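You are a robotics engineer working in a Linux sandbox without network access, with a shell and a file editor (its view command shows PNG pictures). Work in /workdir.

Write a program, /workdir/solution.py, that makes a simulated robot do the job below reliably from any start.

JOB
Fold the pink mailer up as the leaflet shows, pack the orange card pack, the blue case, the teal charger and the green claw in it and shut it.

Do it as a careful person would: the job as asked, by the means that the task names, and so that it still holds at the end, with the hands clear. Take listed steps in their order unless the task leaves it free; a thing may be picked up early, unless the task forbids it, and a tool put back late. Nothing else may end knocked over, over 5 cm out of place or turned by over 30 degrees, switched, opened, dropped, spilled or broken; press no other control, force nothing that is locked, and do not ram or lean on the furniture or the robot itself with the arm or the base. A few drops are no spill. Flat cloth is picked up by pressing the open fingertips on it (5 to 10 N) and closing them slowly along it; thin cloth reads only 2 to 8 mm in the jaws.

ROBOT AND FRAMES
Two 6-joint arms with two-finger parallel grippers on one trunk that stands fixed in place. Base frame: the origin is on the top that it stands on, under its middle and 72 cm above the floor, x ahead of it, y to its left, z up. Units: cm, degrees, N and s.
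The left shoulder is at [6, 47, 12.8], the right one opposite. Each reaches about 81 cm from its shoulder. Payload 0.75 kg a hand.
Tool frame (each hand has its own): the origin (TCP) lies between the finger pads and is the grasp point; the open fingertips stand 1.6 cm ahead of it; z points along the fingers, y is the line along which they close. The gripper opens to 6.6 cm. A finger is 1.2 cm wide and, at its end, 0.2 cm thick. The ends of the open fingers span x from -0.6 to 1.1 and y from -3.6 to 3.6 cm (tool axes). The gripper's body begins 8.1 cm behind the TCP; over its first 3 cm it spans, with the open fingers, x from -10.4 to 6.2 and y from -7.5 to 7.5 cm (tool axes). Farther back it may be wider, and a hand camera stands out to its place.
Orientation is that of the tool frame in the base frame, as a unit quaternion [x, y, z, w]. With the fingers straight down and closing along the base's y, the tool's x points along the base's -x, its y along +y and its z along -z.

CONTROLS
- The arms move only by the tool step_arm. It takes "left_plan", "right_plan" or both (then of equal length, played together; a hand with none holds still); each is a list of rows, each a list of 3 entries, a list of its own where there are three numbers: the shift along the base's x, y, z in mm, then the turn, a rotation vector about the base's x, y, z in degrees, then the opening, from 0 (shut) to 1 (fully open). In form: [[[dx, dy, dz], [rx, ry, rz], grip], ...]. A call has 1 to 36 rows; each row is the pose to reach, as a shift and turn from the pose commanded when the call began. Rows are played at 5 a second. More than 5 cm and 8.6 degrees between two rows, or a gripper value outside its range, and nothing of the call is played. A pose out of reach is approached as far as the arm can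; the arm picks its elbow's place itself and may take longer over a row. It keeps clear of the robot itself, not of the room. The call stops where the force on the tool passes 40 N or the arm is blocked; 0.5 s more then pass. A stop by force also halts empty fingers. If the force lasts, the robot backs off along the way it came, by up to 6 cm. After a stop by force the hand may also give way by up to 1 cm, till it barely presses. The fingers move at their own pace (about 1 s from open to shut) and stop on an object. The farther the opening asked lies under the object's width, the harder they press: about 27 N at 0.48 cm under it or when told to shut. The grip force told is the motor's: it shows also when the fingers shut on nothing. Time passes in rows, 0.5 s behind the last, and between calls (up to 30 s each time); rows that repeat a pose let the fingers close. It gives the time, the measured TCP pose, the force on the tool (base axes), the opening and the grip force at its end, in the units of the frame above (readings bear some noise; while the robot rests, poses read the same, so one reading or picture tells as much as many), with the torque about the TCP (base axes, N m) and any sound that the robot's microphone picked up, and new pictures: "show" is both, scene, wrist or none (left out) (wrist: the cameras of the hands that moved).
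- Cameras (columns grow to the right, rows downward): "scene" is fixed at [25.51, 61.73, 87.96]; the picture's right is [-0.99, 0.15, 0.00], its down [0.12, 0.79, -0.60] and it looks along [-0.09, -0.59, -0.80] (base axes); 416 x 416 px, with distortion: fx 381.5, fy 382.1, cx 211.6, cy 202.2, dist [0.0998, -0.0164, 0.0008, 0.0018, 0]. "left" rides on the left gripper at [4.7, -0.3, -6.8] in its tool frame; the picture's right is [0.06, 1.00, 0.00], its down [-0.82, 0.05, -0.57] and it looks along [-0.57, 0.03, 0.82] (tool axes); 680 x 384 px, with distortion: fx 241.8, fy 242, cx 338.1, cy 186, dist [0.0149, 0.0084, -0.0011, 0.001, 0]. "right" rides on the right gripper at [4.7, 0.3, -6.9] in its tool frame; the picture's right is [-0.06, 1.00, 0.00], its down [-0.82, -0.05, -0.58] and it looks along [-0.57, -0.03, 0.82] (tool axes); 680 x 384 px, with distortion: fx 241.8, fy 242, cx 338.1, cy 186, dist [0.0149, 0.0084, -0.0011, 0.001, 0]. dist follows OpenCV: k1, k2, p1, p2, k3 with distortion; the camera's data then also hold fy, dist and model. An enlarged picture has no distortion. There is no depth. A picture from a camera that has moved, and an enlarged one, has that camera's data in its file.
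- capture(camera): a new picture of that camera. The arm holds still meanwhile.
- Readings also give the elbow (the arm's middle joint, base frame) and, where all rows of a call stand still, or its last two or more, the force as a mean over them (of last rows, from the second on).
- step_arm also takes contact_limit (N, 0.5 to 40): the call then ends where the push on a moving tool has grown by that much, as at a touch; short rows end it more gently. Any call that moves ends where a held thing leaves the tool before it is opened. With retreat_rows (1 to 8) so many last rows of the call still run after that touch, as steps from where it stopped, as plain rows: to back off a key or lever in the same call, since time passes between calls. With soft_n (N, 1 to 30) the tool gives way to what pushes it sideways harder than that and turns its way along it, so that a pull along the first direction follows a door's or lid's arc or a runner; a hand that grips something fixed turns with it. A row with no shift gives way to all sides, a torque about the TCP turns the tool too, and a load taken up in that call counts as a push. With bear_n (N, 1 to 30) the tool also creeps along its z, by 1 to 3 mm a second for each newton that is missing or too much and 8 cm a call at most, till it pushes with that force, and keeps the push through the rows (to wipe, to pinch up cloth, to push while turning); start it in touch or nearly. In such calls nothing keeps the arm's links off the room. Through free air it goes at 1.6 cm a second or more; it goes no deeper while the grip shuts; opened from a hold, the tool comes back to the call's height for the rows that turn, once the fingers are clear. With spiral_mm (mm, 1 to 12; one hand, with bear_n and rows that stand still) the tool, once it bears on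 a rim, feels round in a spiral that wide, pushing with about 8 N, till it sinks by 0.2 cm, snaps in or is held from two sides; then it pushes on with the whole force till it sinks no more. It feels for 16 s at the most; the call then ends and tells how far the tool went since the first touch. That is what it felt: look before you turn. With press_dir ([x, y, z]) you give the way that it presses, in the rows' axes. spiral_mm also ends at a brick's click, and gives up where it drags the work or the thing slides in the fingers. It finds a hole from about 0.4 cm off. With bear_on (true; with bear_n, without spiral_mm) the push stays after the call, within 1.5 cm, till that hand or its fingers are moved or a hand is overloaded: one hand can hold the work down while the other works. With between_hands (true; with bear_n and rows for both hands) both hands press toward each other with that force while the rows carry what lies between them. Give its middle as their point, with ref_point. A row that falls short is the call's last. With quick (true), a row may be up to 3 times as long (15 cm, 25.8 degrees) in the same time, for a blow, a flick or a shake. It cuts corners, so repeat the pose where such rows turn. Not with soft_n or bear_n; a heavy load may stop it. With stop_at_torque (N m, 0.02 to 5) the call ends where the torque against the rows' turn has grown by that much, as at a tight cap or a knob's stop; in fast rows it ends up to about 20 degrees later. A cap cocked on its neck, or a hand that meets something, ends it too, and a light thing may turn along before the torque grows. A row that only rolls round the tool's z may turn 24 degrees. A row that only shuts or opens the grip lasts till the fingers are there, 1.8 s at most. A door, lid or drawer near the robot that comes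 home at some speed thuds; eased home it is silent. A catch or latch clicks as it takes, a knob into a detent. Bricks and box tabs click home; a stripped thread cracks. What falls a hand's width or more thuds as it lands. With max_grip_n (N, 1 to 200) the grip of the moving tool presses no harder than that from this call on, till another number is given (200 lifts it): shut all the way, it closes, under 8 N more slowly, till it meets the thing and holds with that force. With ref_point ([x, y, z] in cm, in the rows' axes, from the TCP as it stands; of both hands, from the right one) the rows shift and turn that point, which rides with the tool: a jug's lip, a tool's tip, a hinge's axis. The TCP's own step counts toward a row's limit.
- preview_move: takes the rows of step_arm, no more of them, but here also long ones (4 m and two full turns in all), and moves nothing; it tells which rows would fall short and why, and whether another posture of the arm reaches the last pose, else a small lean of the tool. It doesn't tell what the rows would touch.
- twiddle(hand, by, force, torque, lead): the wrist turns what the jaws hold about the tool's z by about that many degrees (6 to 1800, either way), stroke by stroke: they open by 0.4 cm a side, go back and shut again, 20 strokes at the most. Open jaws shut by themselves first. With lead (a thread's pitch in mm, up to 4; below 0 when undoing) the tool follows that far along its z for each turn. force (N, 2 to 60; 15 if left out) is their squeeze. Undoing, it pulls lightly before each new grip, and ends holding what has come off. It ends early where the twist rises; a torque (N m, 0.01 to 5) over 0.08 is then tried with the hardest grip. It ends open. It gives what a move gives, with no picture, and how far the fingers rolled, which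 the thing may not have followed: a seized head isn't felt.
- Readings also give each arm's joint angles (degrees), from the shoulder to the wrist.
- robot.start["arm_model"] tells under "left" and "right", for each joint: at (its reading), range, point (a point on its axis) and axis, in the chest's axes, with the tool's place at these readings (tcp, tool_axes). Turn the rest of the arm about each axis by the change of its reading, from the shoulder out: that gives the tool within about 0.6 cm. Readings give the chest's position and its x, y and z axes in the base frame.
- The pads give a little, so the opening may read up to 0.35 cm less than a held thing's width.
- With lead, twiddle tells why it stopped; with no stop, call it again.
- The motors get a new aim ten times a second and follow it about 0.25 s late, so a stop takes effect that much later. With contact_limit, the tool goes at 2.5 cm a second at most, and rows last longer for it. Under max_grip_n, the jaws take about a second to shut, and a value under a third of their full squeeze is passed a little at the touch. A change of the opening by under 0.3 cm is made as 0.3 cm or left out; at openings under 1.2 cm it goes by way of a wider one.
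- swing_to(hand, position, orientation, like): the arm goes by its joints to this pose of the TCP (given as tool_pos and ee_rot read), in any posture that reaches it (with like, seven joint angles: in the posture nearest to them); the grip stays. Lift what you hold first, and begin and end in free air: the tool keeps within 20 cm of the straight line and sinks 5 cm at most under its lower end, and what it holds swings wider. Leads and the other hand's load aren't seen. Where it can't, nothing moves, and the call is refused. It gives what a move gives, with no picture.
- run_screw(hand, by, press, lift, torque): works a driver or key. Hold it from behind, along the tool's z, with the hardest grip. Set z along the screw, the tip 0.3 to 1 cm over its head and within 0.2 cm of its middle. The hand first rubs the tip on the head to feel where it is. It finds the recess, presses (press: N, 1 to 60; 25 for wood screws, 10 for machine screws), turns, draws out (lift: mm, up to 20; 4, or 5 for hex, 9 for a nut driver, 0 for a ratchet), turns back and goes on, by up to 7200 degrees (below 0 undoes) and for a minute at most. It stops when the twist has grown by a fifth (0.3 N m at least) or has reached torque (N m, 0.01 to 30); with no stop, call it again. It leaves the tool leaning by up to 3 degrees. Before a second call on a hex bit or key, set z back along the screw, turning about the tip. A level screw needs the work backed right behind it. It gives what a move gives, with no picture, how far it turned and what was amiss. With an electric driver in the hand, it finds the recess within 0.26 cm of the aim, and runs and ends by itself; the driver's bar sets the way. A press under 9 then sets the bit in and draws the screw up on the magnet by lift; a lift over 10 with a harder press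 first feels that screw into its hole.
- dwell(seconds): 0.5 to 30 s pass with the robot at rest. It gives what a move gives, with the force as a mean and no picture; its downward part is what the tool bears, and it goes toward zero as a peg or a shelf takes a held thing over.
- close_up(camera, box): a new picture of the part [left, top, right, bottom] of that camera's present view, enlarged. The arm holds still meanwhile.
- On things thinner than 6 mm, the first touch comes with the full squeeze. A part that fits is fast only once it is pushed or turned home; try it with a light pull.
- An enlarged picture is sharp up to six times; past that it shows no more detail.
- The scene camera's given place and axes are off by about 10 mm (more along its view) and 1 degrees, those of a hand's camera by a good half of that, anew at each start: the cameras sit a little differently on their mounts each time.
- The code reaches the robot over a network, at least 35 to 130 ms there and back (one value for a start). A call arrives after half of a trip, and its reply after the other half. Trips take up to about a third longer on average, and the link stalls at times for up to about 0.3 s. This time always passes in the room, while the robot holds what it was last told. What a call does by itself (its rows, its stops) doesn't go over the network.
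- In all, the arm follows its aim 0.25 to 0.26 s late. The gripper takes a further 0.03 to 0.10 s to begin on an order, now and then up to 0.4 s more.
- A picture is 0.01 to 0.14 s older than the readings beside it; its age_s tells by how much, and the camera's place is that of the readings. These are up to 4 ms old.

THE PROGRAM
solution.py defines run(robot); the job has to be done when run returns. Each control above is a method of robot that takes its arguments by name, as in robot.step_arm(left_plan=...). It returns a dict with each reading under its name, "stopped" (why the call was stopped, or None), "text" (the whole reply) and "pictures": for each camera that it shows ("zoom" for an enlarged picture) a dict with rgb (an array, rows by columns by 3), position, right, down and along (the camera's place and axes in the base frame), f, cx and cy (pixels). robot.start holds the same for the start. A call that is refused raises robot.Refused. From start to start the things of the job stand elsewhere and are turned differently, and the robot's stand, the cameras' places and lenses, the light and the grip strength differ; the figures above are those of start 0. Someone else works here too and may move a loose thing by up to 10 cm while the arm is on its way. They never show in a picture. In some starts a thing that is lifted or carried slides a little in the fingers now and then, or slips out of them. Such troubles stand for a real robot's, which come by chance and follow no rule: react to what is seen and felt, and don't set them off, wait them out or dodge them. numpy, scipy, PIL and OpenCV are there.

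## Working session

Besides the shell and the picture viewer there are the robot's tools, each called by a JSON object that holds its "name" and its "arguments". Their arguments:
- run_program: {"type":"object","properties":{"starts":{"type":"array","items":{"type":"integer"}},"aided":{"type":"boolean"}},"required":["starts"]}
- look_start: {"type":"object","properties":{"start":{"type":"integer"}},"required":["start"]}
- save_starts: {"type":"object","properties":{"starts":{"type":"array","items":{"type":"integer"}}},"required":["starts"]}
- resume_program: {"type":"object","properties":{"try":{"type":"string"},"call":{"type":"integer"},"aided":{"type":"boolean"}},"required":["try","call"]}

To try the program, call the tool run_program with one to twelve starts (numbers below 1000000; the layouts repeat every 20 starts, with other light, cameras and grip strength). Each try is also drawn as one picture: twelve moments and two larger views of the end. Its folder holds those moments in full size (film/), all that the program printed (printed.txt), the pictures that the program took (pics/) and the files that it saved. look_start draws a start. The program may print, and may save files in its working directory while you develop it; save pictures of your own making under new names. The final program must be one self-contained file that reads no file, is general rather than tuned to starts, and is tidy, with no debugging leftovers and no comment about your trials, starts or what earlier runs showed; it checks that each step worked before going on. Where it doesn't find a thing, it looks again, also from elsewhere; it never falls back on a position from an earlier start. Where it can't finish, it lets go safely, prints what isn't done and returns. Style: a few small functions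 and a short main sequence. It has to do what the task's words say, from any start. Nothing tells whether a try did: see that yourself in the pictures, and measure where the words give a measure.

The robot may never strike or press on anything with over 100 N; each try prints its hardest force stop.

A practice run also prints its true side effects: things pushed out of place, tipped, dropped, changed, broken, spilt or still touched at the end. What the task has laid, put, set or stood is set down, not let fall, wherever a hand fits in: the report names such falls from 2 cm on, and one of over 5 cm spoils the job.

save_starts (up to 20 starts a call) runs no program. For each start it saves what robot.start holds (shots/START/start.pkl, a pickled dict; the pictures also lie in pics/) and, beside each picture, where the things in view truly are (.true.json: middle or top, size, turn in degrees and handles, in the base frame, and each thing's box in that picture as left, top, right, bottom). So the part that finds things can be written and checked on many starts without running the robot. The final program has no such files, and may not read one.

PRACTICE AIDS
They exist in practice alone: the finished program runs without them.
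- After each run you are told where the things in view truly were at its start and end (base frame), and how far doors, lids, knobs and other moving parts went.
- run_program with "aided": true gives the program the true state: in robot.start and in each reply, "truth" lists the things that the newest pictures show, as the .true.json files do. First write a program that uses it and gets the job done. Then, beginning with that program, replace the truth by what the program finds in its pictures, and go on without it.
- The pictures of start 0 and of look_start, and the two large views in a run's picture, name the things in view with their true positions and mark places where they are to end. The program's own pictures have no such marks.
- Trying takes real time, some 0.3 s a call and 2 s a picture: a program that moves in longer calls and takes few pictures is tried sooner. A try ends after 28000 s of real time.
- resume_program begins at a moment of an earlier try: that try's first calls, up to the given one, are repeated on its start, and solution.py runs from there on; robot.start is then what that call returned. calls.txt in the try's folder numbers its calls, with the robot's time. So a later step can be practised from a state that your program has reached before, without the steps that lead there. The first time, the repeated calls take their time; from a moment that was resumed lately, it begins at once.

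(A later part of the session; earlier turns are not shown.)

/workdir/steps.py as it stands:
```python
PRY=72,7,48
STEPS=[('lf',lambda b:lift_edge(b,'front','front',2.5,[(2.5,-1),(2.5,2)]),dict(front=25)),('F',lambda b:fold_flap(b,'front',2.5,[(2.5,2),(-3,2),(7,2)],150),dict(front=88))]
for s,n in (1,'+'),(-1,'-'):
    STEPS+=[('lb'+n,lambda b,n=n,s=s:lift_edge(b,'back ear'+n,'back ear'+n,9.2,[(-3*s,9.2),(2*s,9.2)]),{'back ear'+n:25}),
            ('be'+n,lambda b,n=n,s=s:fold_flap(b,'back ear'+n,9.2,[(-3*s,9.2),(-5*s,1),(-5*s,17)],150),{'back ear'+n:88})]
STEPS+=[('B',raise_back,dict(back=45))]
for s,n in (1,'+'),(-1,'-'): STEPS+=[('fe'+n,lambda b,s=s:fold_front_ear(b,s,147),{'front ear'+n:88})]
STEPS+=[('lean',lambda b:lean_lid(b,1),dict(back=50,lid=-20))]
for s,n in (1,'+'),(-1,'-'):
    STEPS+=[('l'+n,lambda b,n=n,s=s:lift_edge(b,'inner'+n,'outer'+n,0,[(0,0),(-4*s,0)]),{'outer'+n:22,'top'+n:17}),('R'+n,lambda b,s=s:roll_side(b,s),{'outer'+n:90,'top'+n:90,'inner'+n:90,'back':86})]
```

```bash
cd /workdir && ls && wc -l src/*.py dev.py steps.py
```

```text
an1.pkl
an1.py
an2.pkl
an2.py
an3.py
an4.py
build.py
ctl.py
dev.py
e1.py
e2.py
e3.py
e4.py
e5.py
e6.py
fr.py
kin.py
kin0.py
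lib.py
lib0.py
log.pkl
marks.pkl
mont.py
pics
pl.py
rect.py
runs
see.py
sh.py
shots
show.py
sim
simlib.py
simrun.py
solution.py
src
start0
steps.py
t1.py
t2.py
t3.py
v
  254 src/a_model.py
  140 src/b_arms.py
  169 src/c_see.py
  110 src/d_cell.py
  244 src/e_plan.py
  184 src/f_fold.py
   92 dev.py
   10 steps.py
 1203 total
```

```bash
cd /workdir && cat src/a_model.py src/b_arms.py
```

```text
"""Fold the pink mailer, pack the four things in it and shut it.

Lengths are in cm and forces in N. Joint angles are in radians, all other angles in degrees.
"""
from collections import namedtuple
from itertools import groupby, product

import cv2
import numpy as np
from scipy.spatial.distance import cdist
from scipy.spatial.transform import Rotation


class Failed(Exception):
    """A step did not work."""


# ---------------------------------------------------------------- geometry

X, Y, Z = np.eye(3)


def unit(v):
    v = np.asarray(v, float)
    return v / (np.linalg.norm(v, axis=-1, keepdims=True) + 1e-12)


def turn(vector):
    """Rotation matrix of a rotation vector in degrees."""
    vector = np.asarray(vector, float)
    return Rotation.from_rotvec(vector.reshape(-1, 3), degrees=True).as_matrix().reshape(vector.shape + (3,))


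def turn_of(R):
    return Rotation.from_matrix(R).as_rotvec(degrees=True)


def bearing_of(v):
    return np.degrees(np.arctan2(v[1], v[0]))


def sin(degrees):
    return np.sin(np.radians(degrees))


def cos(degrees):
    return np.cos(np.radians(degrees))


# ---------------------------------------------------------------- the arms

HANDS = LEFT, RIGHT = 'left', 'right'
OTHER = {LEFT: RIGHT, RIGHT: LEFT}
SHOULDER = {LEFT: np.array([6, 47, 12.8]), RIGHT: np.array([6, -47, 12.8])}
UPPER_ARM, CRANK, FOREARM, WRIST = 30.59, np.radians(11.22), 30.0, 19.98
LINKS = np.array([0 * Z, UPPER_ARM * (np.sin(CRANK) * X + np.cos(CRANK) * Z), FOREARM * Z, 0 * Z, WRIST * Z, 0 * Z])
AXES = np.array([Z, Y, Y, Z, Y, Z])
TIP = np.array([0.3, 0, 1.6])       # midway between the fingertips, in the tool frame
OPEN = 6.6
FLIPS = 1, -1                       # the hand works the same when it is rolled by half a turn
# The joints keep to these angles: inside their range, off a folded elbow and off a straight wrist.
LOWEST, HIGHEST = np.radians([[-150, -95, 30, -170, 10, -170], [150, 66, 155, 170, 121, 170]])

# Balls (x, y, z, radius; from TIP) that cover one shut finger, and the rest of the hand.
FINGER = np.array([[0, .1, -.4, .4], [0, .5, -2, 1.1], [-.2, 1, -4, 1.7], [-.4, 1.5, -6.5, 2.4]])
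PALM = np.array([[-.2, y, -10.2, 2] for y in (-6, -3, 0, 3, 6)]
                + [[4.3, 0, -9.5, 2], [-5, 0, -13, 3], [-8.2, 0, -12.8, 3.2], [0, 0, -14, 3.4], [0, 0, -18, 3.4], [0, 0, -21.6, 3.6]])

# Where a hand is to be: its TIP, the tool's axes (columns), the opening, the force it pushes with,
# how far it moves in one row on the way there, and the seconds it stays.
CREEP, SLOW, STEADY, BRISK = .2, .5, 1.2, 2
Pose = namedtuple('Pose', 'tip R gap force step pause', defaults=[0 * Z, STEADY, 0])


def pointing(bearing, tilt, roll=0):
    """Tool axes, tilted from straight down toward the bearing. At roll 0 the fingertips are level, at 90 one is above the other."""
    return turn(bearing * Z) @ turn((180 - tilt) * Y) @ turn(roll * Z)


def chain(hand, q):
    """The points and axes of the six joints (the last point is the TCP), and the tool's axes."""
    R, p, points, axes = np.eye(3), SHOULDER[hand] + 0 * q[..., :3], [], []
    for i in range(6):
        R = R @ turn(np.degrees(q[..., i, None]) * AXES[i])
        points.append(p)
        axes.append(R @ AXES[i])
        p = p + R @ LINKS[i]
    return np.stack(points, -2), np.stack(axes, -2), R


def tip_of(hand, q):
    points, _, R = chain(hand, q)
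    return points[..., 5, :] + R @ TIP, R


def joints_for(hand, tip, R):
    """Joint angles with the elbow up; out of reach the arm is stretched."""
    wrist = tip - R @ (TIP + WRIST * Z) - SHOULDER[hand]
    bend = np.arccos(np.clip(((wrist ** 2).sum(-1) - UPPER_ARM ** 2 - FOREARM ** 2) / (2 * UPPER_ARM * FOREARM), -1, 1))
    lean = (np.arctan2(np.hypot(wrist[..., 0], wrist[..., 1]), wrist[..., 2])
            - np.arctan2(FOREARM * np.sin(bend), UPPER_ARM + FOREARM * np.cos(bend)))
    swing = np.arctan2(wrist[..., 1], wrist[..., 0])
    M = turn(-np.degrees(lean + bend)[..., None] * Y) @ turn(-np.degrees(swing)[..., None] * Z) @ R
    return np.stack([swing, lean - CRANK, bend + CRANK, np.arctan2(M[..., 1, 2], M[..., 0, 2]),
                     np.arccos(np.clip(M[..., 2, 2], -1, 1)), np.arctan2(M[..., 2, 1], -M[..., 2, 0])], -1)


def leeway(q):
    """Degrees left to the nearest joint limit."""
    return np.degrees(np.minimum(q - LOWEST, HIGHEST - q)).min(-1)


def hand_balls(tip, R, gap):
    """Balls that cover a hand (or one in each of several poses): eight for the fingers, then the rest."""
    finger = FINGER + [0, gap / 2, 0, 0]
    local = np.vstack([finger, finger * [1, -1, 1, 1], PALM])
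    centres = tip[..., None, :] + local[:, :3] @ R.swapaxes(-1, -2)
    return np.concatenate([centres, local[:, 3:] + 0 * centres[..., :1]], -1)


def arm_balls(hand, q, gap):
    """Like hand_balls for the postures q, followed by balls for the forearm and the upper arm."""
    points, _, R = chain(hand, q)
    share = np.linspace(0, 1, 7)[1:, None]
    centres = np.concatenate([points[..., [a], :] * (1 - share) + points[..., [b], :] * share for a, b in ((4, 2), (2, 1))], -2)
    links = np.concatenate([centres, 3.6 + 0 * centres[..., :1]], -1)
    return np.concatenate([hand_balls(points[..., 5, :] + R @ TIP, R, gap), links], -2)


def distance(balls, others):
    """The least distance of each ball from any of the others."""
    flat = balls.reshape(-1, 4)
    return ((cdist(flat[:, :3], others[:, :3]) - others[:, 3]).min(1) - flat[:, 3]).reshape(balls.shape[:-1])


def as_balls(points, radius):
    return np.c_[points, np.full(len(points), radius)]


POLE = np.array([[0, 0, 1, 5.2], [0, 0, 5, 4.8], [0, 0, 9, 3.2]] + [[0, 0, z, 2] for z in range(12, 60, 2)])
BASES = {hand: np.array([[x, y, 0, 10], [x, y, 10, 6.5], [x - 12, y, 2, 6]]) for hand, (x, y, _) in SHOULDER.items()}


# ---------------------------------------------------------------- the mailer
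# Its frame lies under the middle of its floor, with y toward the lid. Parts on the side +x end in '+'.

CARD = 0.3
WALL_Y, LID_Y, TUCK_Y = 6.66, 12.96, 25.94
EAR_X, OUTER_X, TOP_X, INNER_X, END_X, WING_X, WING_END = 10.5, 10.84, 17.13, 17.81, 23.83, 9.7, 15.03
SIDE = {1: '+', -1: '-'}

# The panel it hangs on, a point of that crease, the way from there into the panel, its outline on the flat blank.
Panel = namedtuple('Panel', 'parent crease outward outline')


def blank_panels():
    def both_sides(half):
        return half + [(-x, y) for x, y in half[::-1]]

    def side(outline, s, t=1):
        return [(s * x, t * y) for x, y in outline][::s * t]

    def band(half):
        return [(x, -y) for x, y in half] + half[::-1]

    ear = [(EAR_X, 6.99), (16.33, 6.99), (16.69, 7.38), (16.69, 11.13), (14.17, 12.5), (EAR_X, 12.77)]
    inner = band([(INNER_X, 6.38), (END_X, 6.06), (END_X, 4.7), (24.08, 4.5), (24.08, 2.5), (END_X, 2.3)])
    wing = [(WING_X, 13.27), (10.68, 13.46), (12.17, 14.33), (13.6, 16.06), (WING_END, 18.62), (WING_END, 23.3), (WING_X, 25.28)]
    panels = {'floor': (None, 0, Z, both_sides([(OUTER_X, -WALL_Y), (OUTER_X, WALL_Y)])),
              'front': ('floor', WALL_Y, -Y, both_sides([(.4, -11.95), (.9, -12.35), (1.1, -LID_Y), (EAR_X, -LID_Y), (EAR_X, -WALL_Y)])),
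              'back': ('floor', WALL_Y, Y, both_sides([(EAR_X, WALL_Y), (EAR_X, LID_Y)])),
              'lid': ('back', LID_Y, Y, both_sides([(WING_X, LID_Y), (WING_X, TUCK_Y)])),
              'tuck': ('lid', TUCK_Y, Y, both_sides([(9.19, TUCK_Y), (9.19, 29.7), (8.55, 30.98), (7.3, 31.6)]))}
    for s, n in SIDE.items():
        panels.update({'outer' + n: ('floor', OUTER_X, s * X, side(band([(OUTER_X, 6.78), (TOP_X, 6.78)]), s)),
                       'top' + n: ('outer' + n, TOP_X, s * X, side(band([(TOP_X, 6.38), (INNER_X, 6.38)]), s)),
                       'inner' + n: ('top' + n, INNER_X, s * X, side(inner, s)),
                       'front ear' + n: ('front', EAR_X, s * X, side(ear, s, -1)),
                       'back ear' + n: ('back', EAR_X, s * X, side(ear, s)),
                       'wing' + n: ('lid', WING_X, s * X, side(wing, s))})
    return {name: Panel(parent, at * way + CARD / 2 * Z, way, np.float32(outline))
            for name, (parent, at, way, outline) in panels.items()}


PANELS = blank_panels()
SLOTS = [np.float32([(s * 10.145 + a * .225, t * 3.51 + b * 1.36) for a, b in ((-1, -1), (-1, 1), (1, 1), (1, -1))])
         for s in SIDE for t in SIDE]
CHART = np.zeros((800, 800), np.uint8)          # the panels' numbers from 1, on a grid of 1 mm
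for number, panel in enumerate(PANELS.values(), 1):
    cv2.fillPoly(CHART, [np.int32(np.round(panel.outline * 10 + 400))], number)


def panel_at(flat):
    """Index of the panel at points of the flat blank, or -1."""
    cell = np.clip(np.round(flat[..., :2] * 10 + 400), 0, 799).astype(int)
    return CHART[cell[..., 1], cell[..., 0]].astype(int) - 1


def along(outline, step):
    """Points along an outline, and its outward normals there."""
    points, normals = [], []
    for a, b in zip(outline, np.roll(outline, -1, 0)):
        count = int(np.linalg.norm(b - a) / step)
        points += [[*(a + (b - a) * (i + .5) / count), 0] for i in range(count)]
        normals += [unit([b[1] - a[1], a[0] - b[0], 0])] * count
    return np.array(points), np.array(normals)


def cut_edges():
    """Points on the blank's cut edges, their outward normals and the panels they belong to."""
    found = []
    for index, outline in list(enumerate(p.outline for p in PANELS.values()))[1:] + [(0, slot) for slot in SLOTS]:
        points, normals = along(outline, .4)
        beyond = panel_at(points + .14 * normals)
        names = list(PANELS)
        cut = [index == 0 or b < 0 or names[index] != PANELS[names[b]].parent and names[b] != PANELS[names[index]].parent
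               for b in beyond]
        found.append(np.c_[points + CARD / 2 * Z, normals, np.full(len(points), index)][cut])
    found = np.vstack(found)
    return found[:, :3], found[:, 3:6], found[:, 6].astype(int)


EDGE, EDGE_NORMAL, EDGE_PANEL = cut_edges()
FACE = np.array([[x, y, CARD / 2] for x in np.arange(-23.25, 24, 1.5) for y in np.arange(-12, 32, 1.5)])
FACE = FACE[panel_at(FACE) >= 0]
FACE_PANEL = panel_at(FACE)


def flat_box(x, y, yaw):
    """The mailer's state: its place on the table and the angle of each crease."""
    return dict(dict.fromkeys(list(PANELS)[1:], 0.), x=x, y=y, yaw=yaw)


def frames(box):
    """For each panel, the turn and shift from the flat blank to the base frame."""
    found = {'floor': (turn(box['yaw'] * Z), np.array([box['x'], box['y'], 0.]))}
    folds = turn([np.cross(p.outward, Z) * box[name] for name, p in PANELS.items() if p.parent])
    for (name, panel), fold in zip(list(PANELS.items())[1:], folds):
        R, shift = found[panel.parent]
        found[name] = R @ fold, R @ (panel.crease - fold @ panel.crease) + shift
    return tuple(map(np.array, zip(*found.values())))


def frame_of(box, name):
    return tuple(part[list(PANELS).index(name)] for part in frames(box))


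def placed(frame, points, panels):
    return np.einsum('nij,nj->ni', frame[0][panels], points) + frame[1][panels]


def box_balls(box):
    frame = frames(box)
    return as_balls(np.vstack([placed(frame, FACE, FACE_PANEL), placed(frame, EDGE[::3], EDGE_PANEL[::3])]), CARD / 2)


# ---------------------------------------------------------------- moving

# Per joint: the sag under gravity (rad per N m), the lag that friction leaves, and the stiffness (N m per rad).
SAG = np.radians([0, .16, .11, .55, .35, 0])
LAG, LAG_PER_LOAD = np.radians([[.18, .55, .48, .25, .28, .22], [0, .07, 0, 0, 0, 0]])
STIFFNESS = np.array([160, 265, 227, 60, 60, 30.])
PARKED = {LEFT: np.radians([0, -22, 108, 0, 88, 0]), RIGHT: np.radians([0, -22, 108, 0, 88, 0])}

Posture = namedtuple('Posture', 'q gap force', defaults=[0 * Z])


class Arms:
    """Moves the hands to true poses, making up for the joints' offsets, sag and friction."""

    def __init__(self, robot):
        self.robot = robot
        self.offset = {hand: np.zeros(6) for hand in HANDS}     # true angles minus read ones
        self.heading = {hand: np.zeros(6) for hand in HANDS}    # the way that each joint last moved
        self.reading, self.aim, self.sent = robot.start, {}, {}
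        self.anchor()

    def anchor(self):
        """Rows count from the commanded pose, which is not told at the start or after a stop: command a known one."""
        for hand in HANDS:
            position, R = self.read_pose(hand)
            self.reading = self.robot.swing_to(hand=hand, position=(position + Z).tolist(), orientation=list(self.reading[hand + '_ee_rot']))
            self.sent[hand] = position + Z, R
            self.aim[hand] = Posture(self.read(hand) + self.offset[hand], self.reading[hand + '_finger_gap'])

    def read_pose(self, hand):
        return np.array(self.reading[hand + '_tool_pos']), Rotation.from_quat(self.reading[hand + '_ee_rot']).as_matrix()

    def read(self, hand):
        position, R = self.read_pose(hand)
        return joints_for(hand, position + R @ TIP, R)

    def pose(self, hand):
        """Where the hand truly is."""
        return Pose(*tip_of(hand, self.read(hand) + self.offset[hand]), self.reading[hand + '_finger_gap'])

    def aimed(self, hand):
        return Pose(*tip_of(hand, self.aim[hand].q), *self.aim[hand][1:])

    def balls(self, hand):
        return arm_balls(hand, *self.aim[hand][:2])

    def set_offset(self, hand, offset):
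        self.aim[hand] = self.aim[hand]._replace(q=self.aim[hand].q + offset - self.offset[hand])
        self.offset[hand] = offset

    def command(self, hand, posture):
        """The pose to ask for so that the arm comes to this posture next."""
        points, axes, R = chain(hand, posture.q)
        weights = (8.8, points[2], 2), (5.9, points[4], 4), (8.8, (points[4] + points[5]) / 2, 6)
        gravity = sum(-weight / 100 * np.cross(axes, at - points)[:, 2] * (np.arange(6) < joints) for weight, at, joints in weights)
        push = np.cross(axes, points[5] + R @ TIP - points) @ posture.force / 100 / STIFFNESS
        self.heading[hand] = np.clip(self.heading[hand] + (posture.q - self.aim[hand].q + push / 2) / np.radians(.12), -1, 1)
        self.aim[hand] = posture
        points, _, R = chain(hand, posture.q - self.offset[hand] - SAG * gravity + push
                             + self.heading[hand] * (LAG + LAG_PER_LOAD * abs(gravity)))
        return points[5], R

    def play(self, tracks, **options):
        """Go through equally long lists of postures, five a second."""
        rows, last = [], {hand: self.sent[hand] for hand in tracks}
        for postures in zip(*tracks.values()):
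            now = {hand: self.command(hand, posture) for hand, posture in zip(tracks, postures)}
            steps = {hand: (now[hand][0] - last[hand][0], turn_of(now[hand][1] @ last[hand][1].T)) for hand in tracks}
            count = 1 + int(max(max(np.linalg.norm(s) / 4.9, np.linalg.norm(t) / 8.5) for s, t in steps.values()))
            rows += [{hand: (last[hand][0] + s * share, turn(t * share) @ last[hand][1], self.aim[hand].gap)
                      for hand, (s, t) in steps.items()} for share in np.arange(1, count + 1) / count]
            last = now
        for first in range(0, len(rows), 36):
            part = rows[first:first + 36]
            self.reading = self.robot.step_arm(**options, **{hand + '_plan': [
                [(10 * (p - self.sent[hand][0])).tolist(), turn_of(R @ self.sent[hand][1].T).tolist(), float(np.clip(gap / OPEN, 0, 1))]
                for p, R, gap in (row[hand] for row in part)] for hand in tracks})
            self.sent.update({hand: part[-1][hand][:2] for hand in tracks})
            if self.reading['stopped']:
                for hand in HANDS:
                    self.aim[hand] = Posture(self.read(hand) + self.offset[hand], self.aim[hand].gap)
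                    self.heading[hand] = np.zeros(6)
                    self.sent[hand] = self.command(hand, self.aim[hand])
                raise Failed(self.reading['stopped'])

    def move(self, paths, **options):
        """Go straight from pose to pose. The hands reach their nth poses together."""
        tracks, last = {hand: [] for hand in paths}, {hand: self.aimed(hand) for hand in paths}
        for poses in zip(*paths.values()):
            now = dict(zip(paths, poses))
            turns = {hand: turn_of(now[hand].R @ last[hand].R.T) for hand in paths}
            count = 1 + int(max(max(np.linalg.norm(now[hand].tip - last[hand].tip) / now[hand].step, np.linalg.norm(turns[hand]) / 7,
                                    abs(now[hand].gap - last[hand].gap) / 1.3) for hand in paths))
            for hand in paths:
                a, b = last[hand], now[hand]
                for share in np.arange(1, count + 1) / count:
                    q = joints_for(hand, a.tip + (b.tip - a.tip) * share, turn(turns[hand] * share) @ a.R)
                    tracks[hand].append(Posture(q, a.gap + (b.gap - a.gap) * share, a.force + (b.force - a.force) * share))
            last = now
        self.play(tracks, **options)

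    def insist(self, hand, pose):
        """Stay for the pose's pause and push as hard as it takes to get there, up to the pose's force."""
        points, axes, _ = chain(hand, self.aim[hand].q)
        way, push = unit(pose.force), np.linalg.norm(self.aim[hand].force)
        give = ((np.cross(axes, pose.tip - points) @ way) ** 2 / STIFFNESS).sum() / 100
        for _ in range(pose.pause):
            self.move({hand: [pose._replace(force=push * way)] * 2})
            push = np.clip(push + .8 * (pose.tip - self.pose(hand).tip) @ way / give, 0, np.linalg.norm(pose.force))

    def follow(self, hand, path):
        for pause, poses in groupby(path, lambda pose: pose.pause):
            if pause:
                self.insist(hand, next(poses))
            else:
                self.move({hand: list(poses)})

    def route(self, hand, goal, gap, obstacles):
        """Postures that lead to the goal through free air, by way of one posture between where that is needed."""
        def line(a, b):
            points = tip_of(hand, np.linspace(a, b, 9))[0]
            length = np.linalg.norm(np.diff(points, axis=0), axis=1).sum()
            return np.linspace(a, b, 2 + int(max(length / 4, np.degrees(np.linalg.norm(b - a)) / 8)))[1:]

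        def room(track):
            balls = arm_balls(hand, track, max(gap, self.aim[hand].gap))
            return np.minimum(distance(balls, obstacles), balls[..., 2] - balls[..., 3]).min(-1)

        start, random = self.aim[hand].q, np.random.default_rng(0)
        ends = room(np.array([start, goal])) - .3
        for spread in np.linspace(0, 1, 150) ** .7:
            between = (start + goal) / 2 + spread * np.radians(random.normal([0, -25, 0, 0, 15, 0], [25, 20, 20, 25, 25, 20]))
            between = np.clip(between, LOWEST, HIGHEST)
            track = np.vstack([line(start, between), line(between, goal)]) if spread else line(start, goal)
            rows = np.arange(len(track))
            if (room(track) >= np.minimum(2.5, np.minimum(ends[0] + .4 * rows, ends[1] + .4 * rows[::-1]))).all():
                return [Posture(q, gap) for q in track]
        raise Failed(f'no free way for the {hand} arm')
```

```bash
cd /workdir && cat src/c_see.py src/d_cell.py
```

```text
# ---------------------------------------------------------------- seeing

class View:
    """A picture and its camera. A hand's camera also has the arm's read angles and its place in the tool frame."""

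    def __init__(self, picture, camera, arms):
        self.rgb, self.camera = np.float32(picture['rgb']), camera
        self.focal = np.array([picture['f'], picture.get('fy', picture['f'])])
        self.centre = np.array([picture['cx'], picture['cy']])
        self.dist = np.array(picture.get('dist', np.zeros(5)), float)
        axes = Rotation.from_matrix(np.transpose([picture['right'], picture['down'], picture['along']])).as_matrix()
        self.told = self.place = np.array(picture['position'], float), axes
        if camera in HANDS:
            position, R = arms.read_pose(camera)
            self.q, self.gap = arms.read(camera), arms.reading[camera + '_finger_gap']
            self.told = (self.place[0] - position) @ R, R.T @ axes
        red, green, blue = cv2.GaussianBlur(self.rgb, (0, 0), 1).transpose(2, 0, 1)
        self.pink = red - green + np.minimum(blue - green, 0)
        self.slope = np.dstack(np.gradient(self.pink)[::-1])
        self.is_pink = cv2.blur(self.pink, (3, 3)) > .16 * cv2.blur(red, (3, 3)) + 2
        self.contrast = np.median(self.pink[self.is_pink]) if self.is_pink.any() else 40

    def true_place(self, mount, offset=None):
        """The camera's place, given the error of its mount (shift and turn) and its arm's joint offsets."""
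        position, axes = self.told[0] + mount[:3], turn(mount[3:]) @ self.told[1]
        if self.camera not in HANDS:
            return position, axes
        points, _, R = chain(self.camera, self.q + offset)
        return points[5] + R @ position, R @ axes

    def pixels(self, points, place=None):
        position, axes = place or self.place
        local = (points - position) @ axes
        x, y = np.moveaxis(local[..., :2] / np.maximum(local[..., 2:], 1e-3), -1, 0)
        k1, k2, p1, p2, k3 = self.dist
        r = np.minimum(x * x + y * y, 4)
        scale = 1 + r * (k1 + r * (k2 + r * k3)) + 2 * np.clip(p1 * y + p2 * x, -.1, .1)
        return np.stack([x * scale + p2 * r, y * scale + p1 * r], -1) * self.focal + self.centre

    def shows(self, pixels):
        return ((pixels > 2) & (pixels < np.array(self.pink.shape[::-1]) - 3)).all(-1)


def sample(image, pixels):
    return cv2.remap(np.float32(image), np.float32(np.clip(pixels, -9, 9999)), None, cv2.INTER_LINEAR)


def table_grid(low, high, step, height=0.):
    x, y = np.meshgrid(np.arange(low[0], high[0], step), np.arange(low[1], high[1], step))
    return np.dstack([x, y, 0 * x + height])


def best_match(score, grid, shape, size, yaws):
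    """Place (x, y, yaw) and worth of the best match on a map of the table; shape weighs points in its own frame."""
    step = grid[0, 1, 0] - grid[0, 0, 0]
    half = int(size / step)
    patch = table_grid([-half] * 2, [half + 1] * 2, 1) * step
    padded, found = np.float32(np.pad(score, half)), []
    for yaw in yaws:
        weights = np.float32(shape(patch @ turn(yaw * Z)))
        _, worth, _, (column, row) = cv2.minMaxLoc(cv2.matchTemplate(padded, weights, cv2.TM_CCORR))
        found.append((worth / weights[weights > 0].sum(), *grid[row, column, :2], yaw))
    return max(found)[1:], max(found)[0]


def spot_blank(views):
    """The rough place of the flat blank, or None."""
    grid = table_grid((-25, -70), (70, 70), 1.)
    pink = np.max([sample(view.is_pink, view.pixels(grid)) for view in views], 0)
    place, worth = best_match(pink, grid, lambda points: np.where(panel_at(points) >= 0, 1, -.5), 34, range(0, 360, 3))
    return flat_box(*place) if worth > .35 else None


def hidden(frame, points, eye):
    """Which points have a panel between them and the eye."""
    R, shift = frame
    start = np.einsum('pji,pnj->pni', R, points - shift[:, None])
    way = unit(np.einsum('pji,pj->pi', R, eye - shift)[:, None] - start)
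    reach = (CARD / 2 - start[..., 2]) / (way[..., 2] + 1e-9)
    return ((reach > .1) & (reach < np.linalg.norm(points - eye, axis=1)) & (panel_at(start + way * reach[..., None]) >= 0)).any(0)


def edges_in(view, frame, place):
    """The cut edges that the view should show: points of the blank, their panels, pixels and outward normals."""
    facing = (unit(place[0] - placed(frame, EDGE, EDGE_PANEL)) * frame[0][EDGE_PANEL, :, 2]).sum(1)
    flat = EDGE + np.sign(facing)[:, None] * CARD / 2 * Z
    points = placed(frame, flat, EDGE_PANEL)
    pixels = view.pixels(points, place)
    ahead = view.pixels(placed(frame, flat + .05 * np.cross(Z, EDGE_NORMAL), EDGE_PANEL), place) - pixels
    normals = unit(ahead[:, ::-1] * [-1, 1]) * np.sign(facing)[:, None]
    seen = view.shows(pixels) & (abs(facing) > .1)
    seen[seen] = ~hidden(frame, points[seen], place[0])
    return flat[seen], EDGE_PANEL[seen], pixels[seen], normals[seen]


def edge_strength(view, pixels, normals, shifts):
    """How steeply the pink falls off along each normal, at these shifts; about 1 at a clean edge."""
    slope = sample(view.slope, pixels[:, None] + normals[:, None] * shifts[:, None]) / (.27 * view.contrast)
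    return -(slope * normals[:, None]).sum(-1) - abs((slope * (normals[:, ::-1] * [-1, 1])[:, None]).sum(-1))


def match_edges(view, frame, place, reach):
    """Like edges_in, but only edges that the picture shows within reach (pixels), at the pixels where it does."""
    flat, panels, pixels, normals = edges_in(view, frame, place)
    if len(flat):
        shifts = np.arange(-reach, reach + .1, .5)
        strength = edge_strength(view, pixels, normals, shifts)
        rows, best = np.arange(len(flat)), (strength * (1 - .3 * (shifts / reach) ** 2))[:, 1:-1].argmax(1) + 1
        before, peak, after = (strength[rows, best + i] for i in (-1, 0, 1))
        shift = shifts[best] + .5 * np.clip((after - before) / np.maximum(2 * (2 * peak - before - after), 1e-6), -1, 1)
        return tuple(a[peak > .3] for a in (flat, panels, pixels + normals * shift[:, None], normals))
    return flat, panels, pixels, normals


def misfit(view, frame, place, matches):
    flat, panels, pixels, normals = matches
    return ((view.pixels(placed(frame, flat, panels), place) - pixels) * normals).sum(1)


def solve(errors, x, prior, scale):
    """Least squares that shrugs off errors far beyond scale and keeps x near 0 by prior; also the Hessian."""
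    base = errors(x)
    J = np.transpose([(errors(x + 1e-3 * step) - base) / 1e-3 for step in np.eye(len(x))])
    new = x
    for _ in range(6):
        weighted = J.T / (1 + ((base + J @ (new - x)) / scale) ** 2)
        hessian = weighted @ J + np.diag((scale / prior) ** 2)
        new = np.linalg.solve(hessian, weighted @ (J @ x - base))
    return new, hessian


def locate_camera(view, box):
    """The camera's place as the blank shows it (in the blank's frame) and the weights of that fix, or None."""
    def place(x):
        return view.place[0] + x[:3], turn(x[3:]) @ view.place[1]

    frame, x = frames(box), np.zeros(6)
    for reach in 44, 36, 28, 20, 14, 10, 7, 5, 4, 3, 3:
        matches = match_edges(view, frame, place(x), reach)
        x, hessian = solve(lambda x: misfit(view, frame, place(x), matches), x, np.repeat([.8, 3], 3), reach / 6)
    good = (abs(misfit(view, frame, place(x), matches)) < .7).sum()
    if good < max(60, .3 * len(edges_in(view, frame, place(x))[0])):
        return None
    (position, axes), R, shift = place(x), frame[0][0], frame[1][0]
    spread = np.linalg.inv(hessian) + np.diag(np.repeat([.03, .06], 3) ** 2)
    return (position - shift) @ R, R.T @ axes, np.linalg.cholesky(np.linalg.inv(spread)).T


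def calibration_from(fixes, box):
    """The blank's place, the joints' offsets and the mounts' errors that explain the cameras' places best."""
    def unpack(x):
        return (flat_box(*(x[:3] + [box['x'], box['y'], box['yaw']])), dict(zip(HANDS, np.radians([x[3:9], x[9:15]]))),
                dict(zip((*HANDS, 'scene'), x[15:].reshape(3, 6))))

    def errors(x):
        blank, offsets, mounts = unpack(x)
        R, found = turn(blank['yaw'] * Z), []
        for view, (position, axes, weights) in fixes:
            place = view.true_place(mounts[view.camera], offsets.get(view.camera))
            found.append(weights @ np.r_[R @ position + [blank['x'], blank['y'], 0] - place[0], turn_of(R @ axes @ place[1].T)])
        return np.concatenate(found)

    prior = np.r_[9, 9, 9, [2, 1, 1, 4, 3, 4] * 2, [.6, .6, .6, .6, .6, .4] * 2, 1.5, 1.5, 1.5, 1, 1, 1]
    x = np.zeros(len(prior))
    for scale in 30, 10, 4, 2, 2:
        x, _ = solve(errors, x, prior * scale, scale)
    return unpack(x)


# ---------------------------------------------------------------- the workplace

BEHIND = as_balls([[min(0, .55 * y - 12), y, z] for y in range(-33, 28, 3) for z in range(0, 31, 3)], 3)    # the leaflet's ground
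LENS_TO_TIP, SIGHT = np.array([-4.4, 0, 8.4]), unit([-.33, 0, 1])     # in the tool frame; the sight passes the fingers


class Cell:
    """The robot with what it knows of the things on the table."""

    def __init__(self, robot):
        self.robot, self.arms = robot, Arms(robot)
        self.mounts = {camera: np.zeros(6) for camera in (*HANDS, 'scene')}
        self.scene = View(robot.start['pictures']['scene'], 'scene', self.arms)
        self.box = None
        self.furniture = np.vstack([POLE, BEHIND])
        self.edge = None

    def set_board(self, x, y, yaw):
        """The board lies square to the table's edge, and the table reaches past everything that stands on it."""
        middle, R = np.array([x, y, 0]), turn(yaw * Z)
        plate = as_balls(table_grid((-15, -7), (15.1, 7.1), 1).reshape(-1, 3) @ R.T + middle - .3 * Z, 1)
        load = as_balls(table_grid((-12, -3), (12.1, 3.1), 2).reshape(-1, 3) @ R.T + middle + 1.7 * Z, 2.5)
        self.furniture = np.vstack([POLE, BEHIND, plate, load])
        outward = R[:, 0] * np.sign(R[0, 0])
        self.edge = outward, (np.vstack([plate[:, :3], *SHOULDER.values()]) @ outward).max() + 5

    def inland(self, points):
        """How far the points lie from the table's edge."""
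        return self.edge[1] - points @ self.edge[0]

    def corrected(self, view):
        view.place = view.true_place(self.mounts[view.camera], self.arms.offset.get(view.camera))
        return view

    def picture(self, camera):
        return self.corrected(View(self.robot.capture(camera=camera)['pictures'][camera], camera, self.arms))

    def close_up(self, points):
        """An enlarged picture of these points from the scene camera."""
        size = len(self.scene.pink)
        pixels = np.clip(self.corrected(self.scene).pixels(points), 0, size)
        side = int(np.clip(np.ptp(pixels, axis=0).max() + 16, size / 6, size))
        left, top = np.clip((pixels.min(0) + pixels.max(0) - side) / 2, 0, size - side).astype(int).tolist()
        reply = self.robot.close_up(camera='scene', box=[left, top, left + side, top + side])
        return self.corrected(View(reply['pictures']['zoom'], 'scene', self.arms))

    def obstacles(self, hand):
        return np.vstack([self.furniture, self.arms.balls(OTHER[hand])] + ([box_balls(self.box)] if self.box else []))

    def swing(self, hand, q, gap=OPEN):
        self.arms.play({hand: self.arms.route(hand, q, gap, self.obstacles(hand))})

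    def travel(self, hand, pose):
        self.swing(hand, joints_for(hand, pose.tip, pose.R), pose.gap)

    def park(self, *hands):
        for hand in hands:
            if abs(self.arms.aim[hand].q - PARKED[hand]).max() > .15:
                self.swing(hand, PARKED[hand])


def watch(cell, hand, target, reach=32, attempt=0):
    """Turn the hand's camera on the target from the arm's own side, and from elsewhere with each attempt."""
    toward = bearing_of(target - SHOULDER[hand])
    sides = np.roll([0, 35, -35], -attempt)
    R = np.array([pointing(toward + side, tilt) for side in sides for tilt in (18, 8, -4)])
    q = joints_for(hand, target + R @ (LENS_TO_TIP - reach * SIGHT), R)
    room = distance(arm_balls(hand, q, OPEN), cell.obstacles(hand)).min(1)
    best = np.minimum(np.minimum(room, leeway(q)), 3).argmax()
    if abs(q[best] - cell.arms.aim[hand].q).max() > .08:
        cell.swing(hand, np.clip(q[best], LOWEST, HIGHEST))


def viewpoints(cell, hand, target, count):
    """Postures, as unlike each other as may be, from which the hand's camera looks at the target."""
    random = np.random.default_rng(1)
    R = turn(random.normal(0, 28, (1500, 3)) * [1, 1, 0]) @ turn(random.uniform(-180, 180, (1500, 1)) * Z) @ turn(180 * Y)
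    eye = target + random.normal(0, 5, (1500, 3)) * [1, 1, 0] - R @ SIGHT * random.uniform(22, 32, (1500, 1))
    tip = eye + R @ LENS_TO_TIP
    q = joints_for(hand, tip, R)
    q = q[(leeway(q) > 12) & (abs(q[:, 3]) < 1.5) & (abs(q[:, 5]) < 2.3) & (tip[:, 2] > 11) & (R[:, 2, 2] < -.6)]
    balls = arm_balls(hand, q, OPEN)
    q = q[(distance(balls, cell.obstacles(hand)).min(1) > 6) & (balls[:, :19, 0].min(1) > 8) & (balls[..., 2].min(1) > 10)]
    if len(q) < count:
        raise Failed(f'the {hand} hand cannot get a view of the mailer')
    chosen = [abs(q[:, 3:] - [0, 1, 0]).sum(1).argmin()]
    while len(chosen) < count:
        chosen.append(cdist(q * [2, 2, 2, 1, 1.5, .8], q[chosen] * [2, 2, 2, 1, 1.5, .8]).min(1).argmax())
    return sorted(q[chosen], key=lambda angles: angles[5])


def calibrate(cell):
    """Use the flat blank as a target to find the joints' offsets and the cameras' true places."""
    blank = box_balls(cell.box)[:, :3]
    middle = np.array([cell.box['x'], cell.box['y'], 0])
    views = [cell.close_up(blank)]
    for hand in HANDS:
        for q in viewpoints(cell, hand, middle, 9):
            cell.swing(hand, q)
            cell.arms.reading = cell.robot.dwell(seconds=.5)
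            views.append(cell.picture(hand))
        cell.park(hand)
    for _ in range(2):
        fixes = [(view, fix) for view in views if (fix := locate_camera(cell.corrected(view), cell.box))]
        cell.box, offsets, cell.mounts = calibration_from(fixes, cell.box)
        for hand in HANDS:
            cell.arms.set_offset(hand, offsets[hand])
    return views
```

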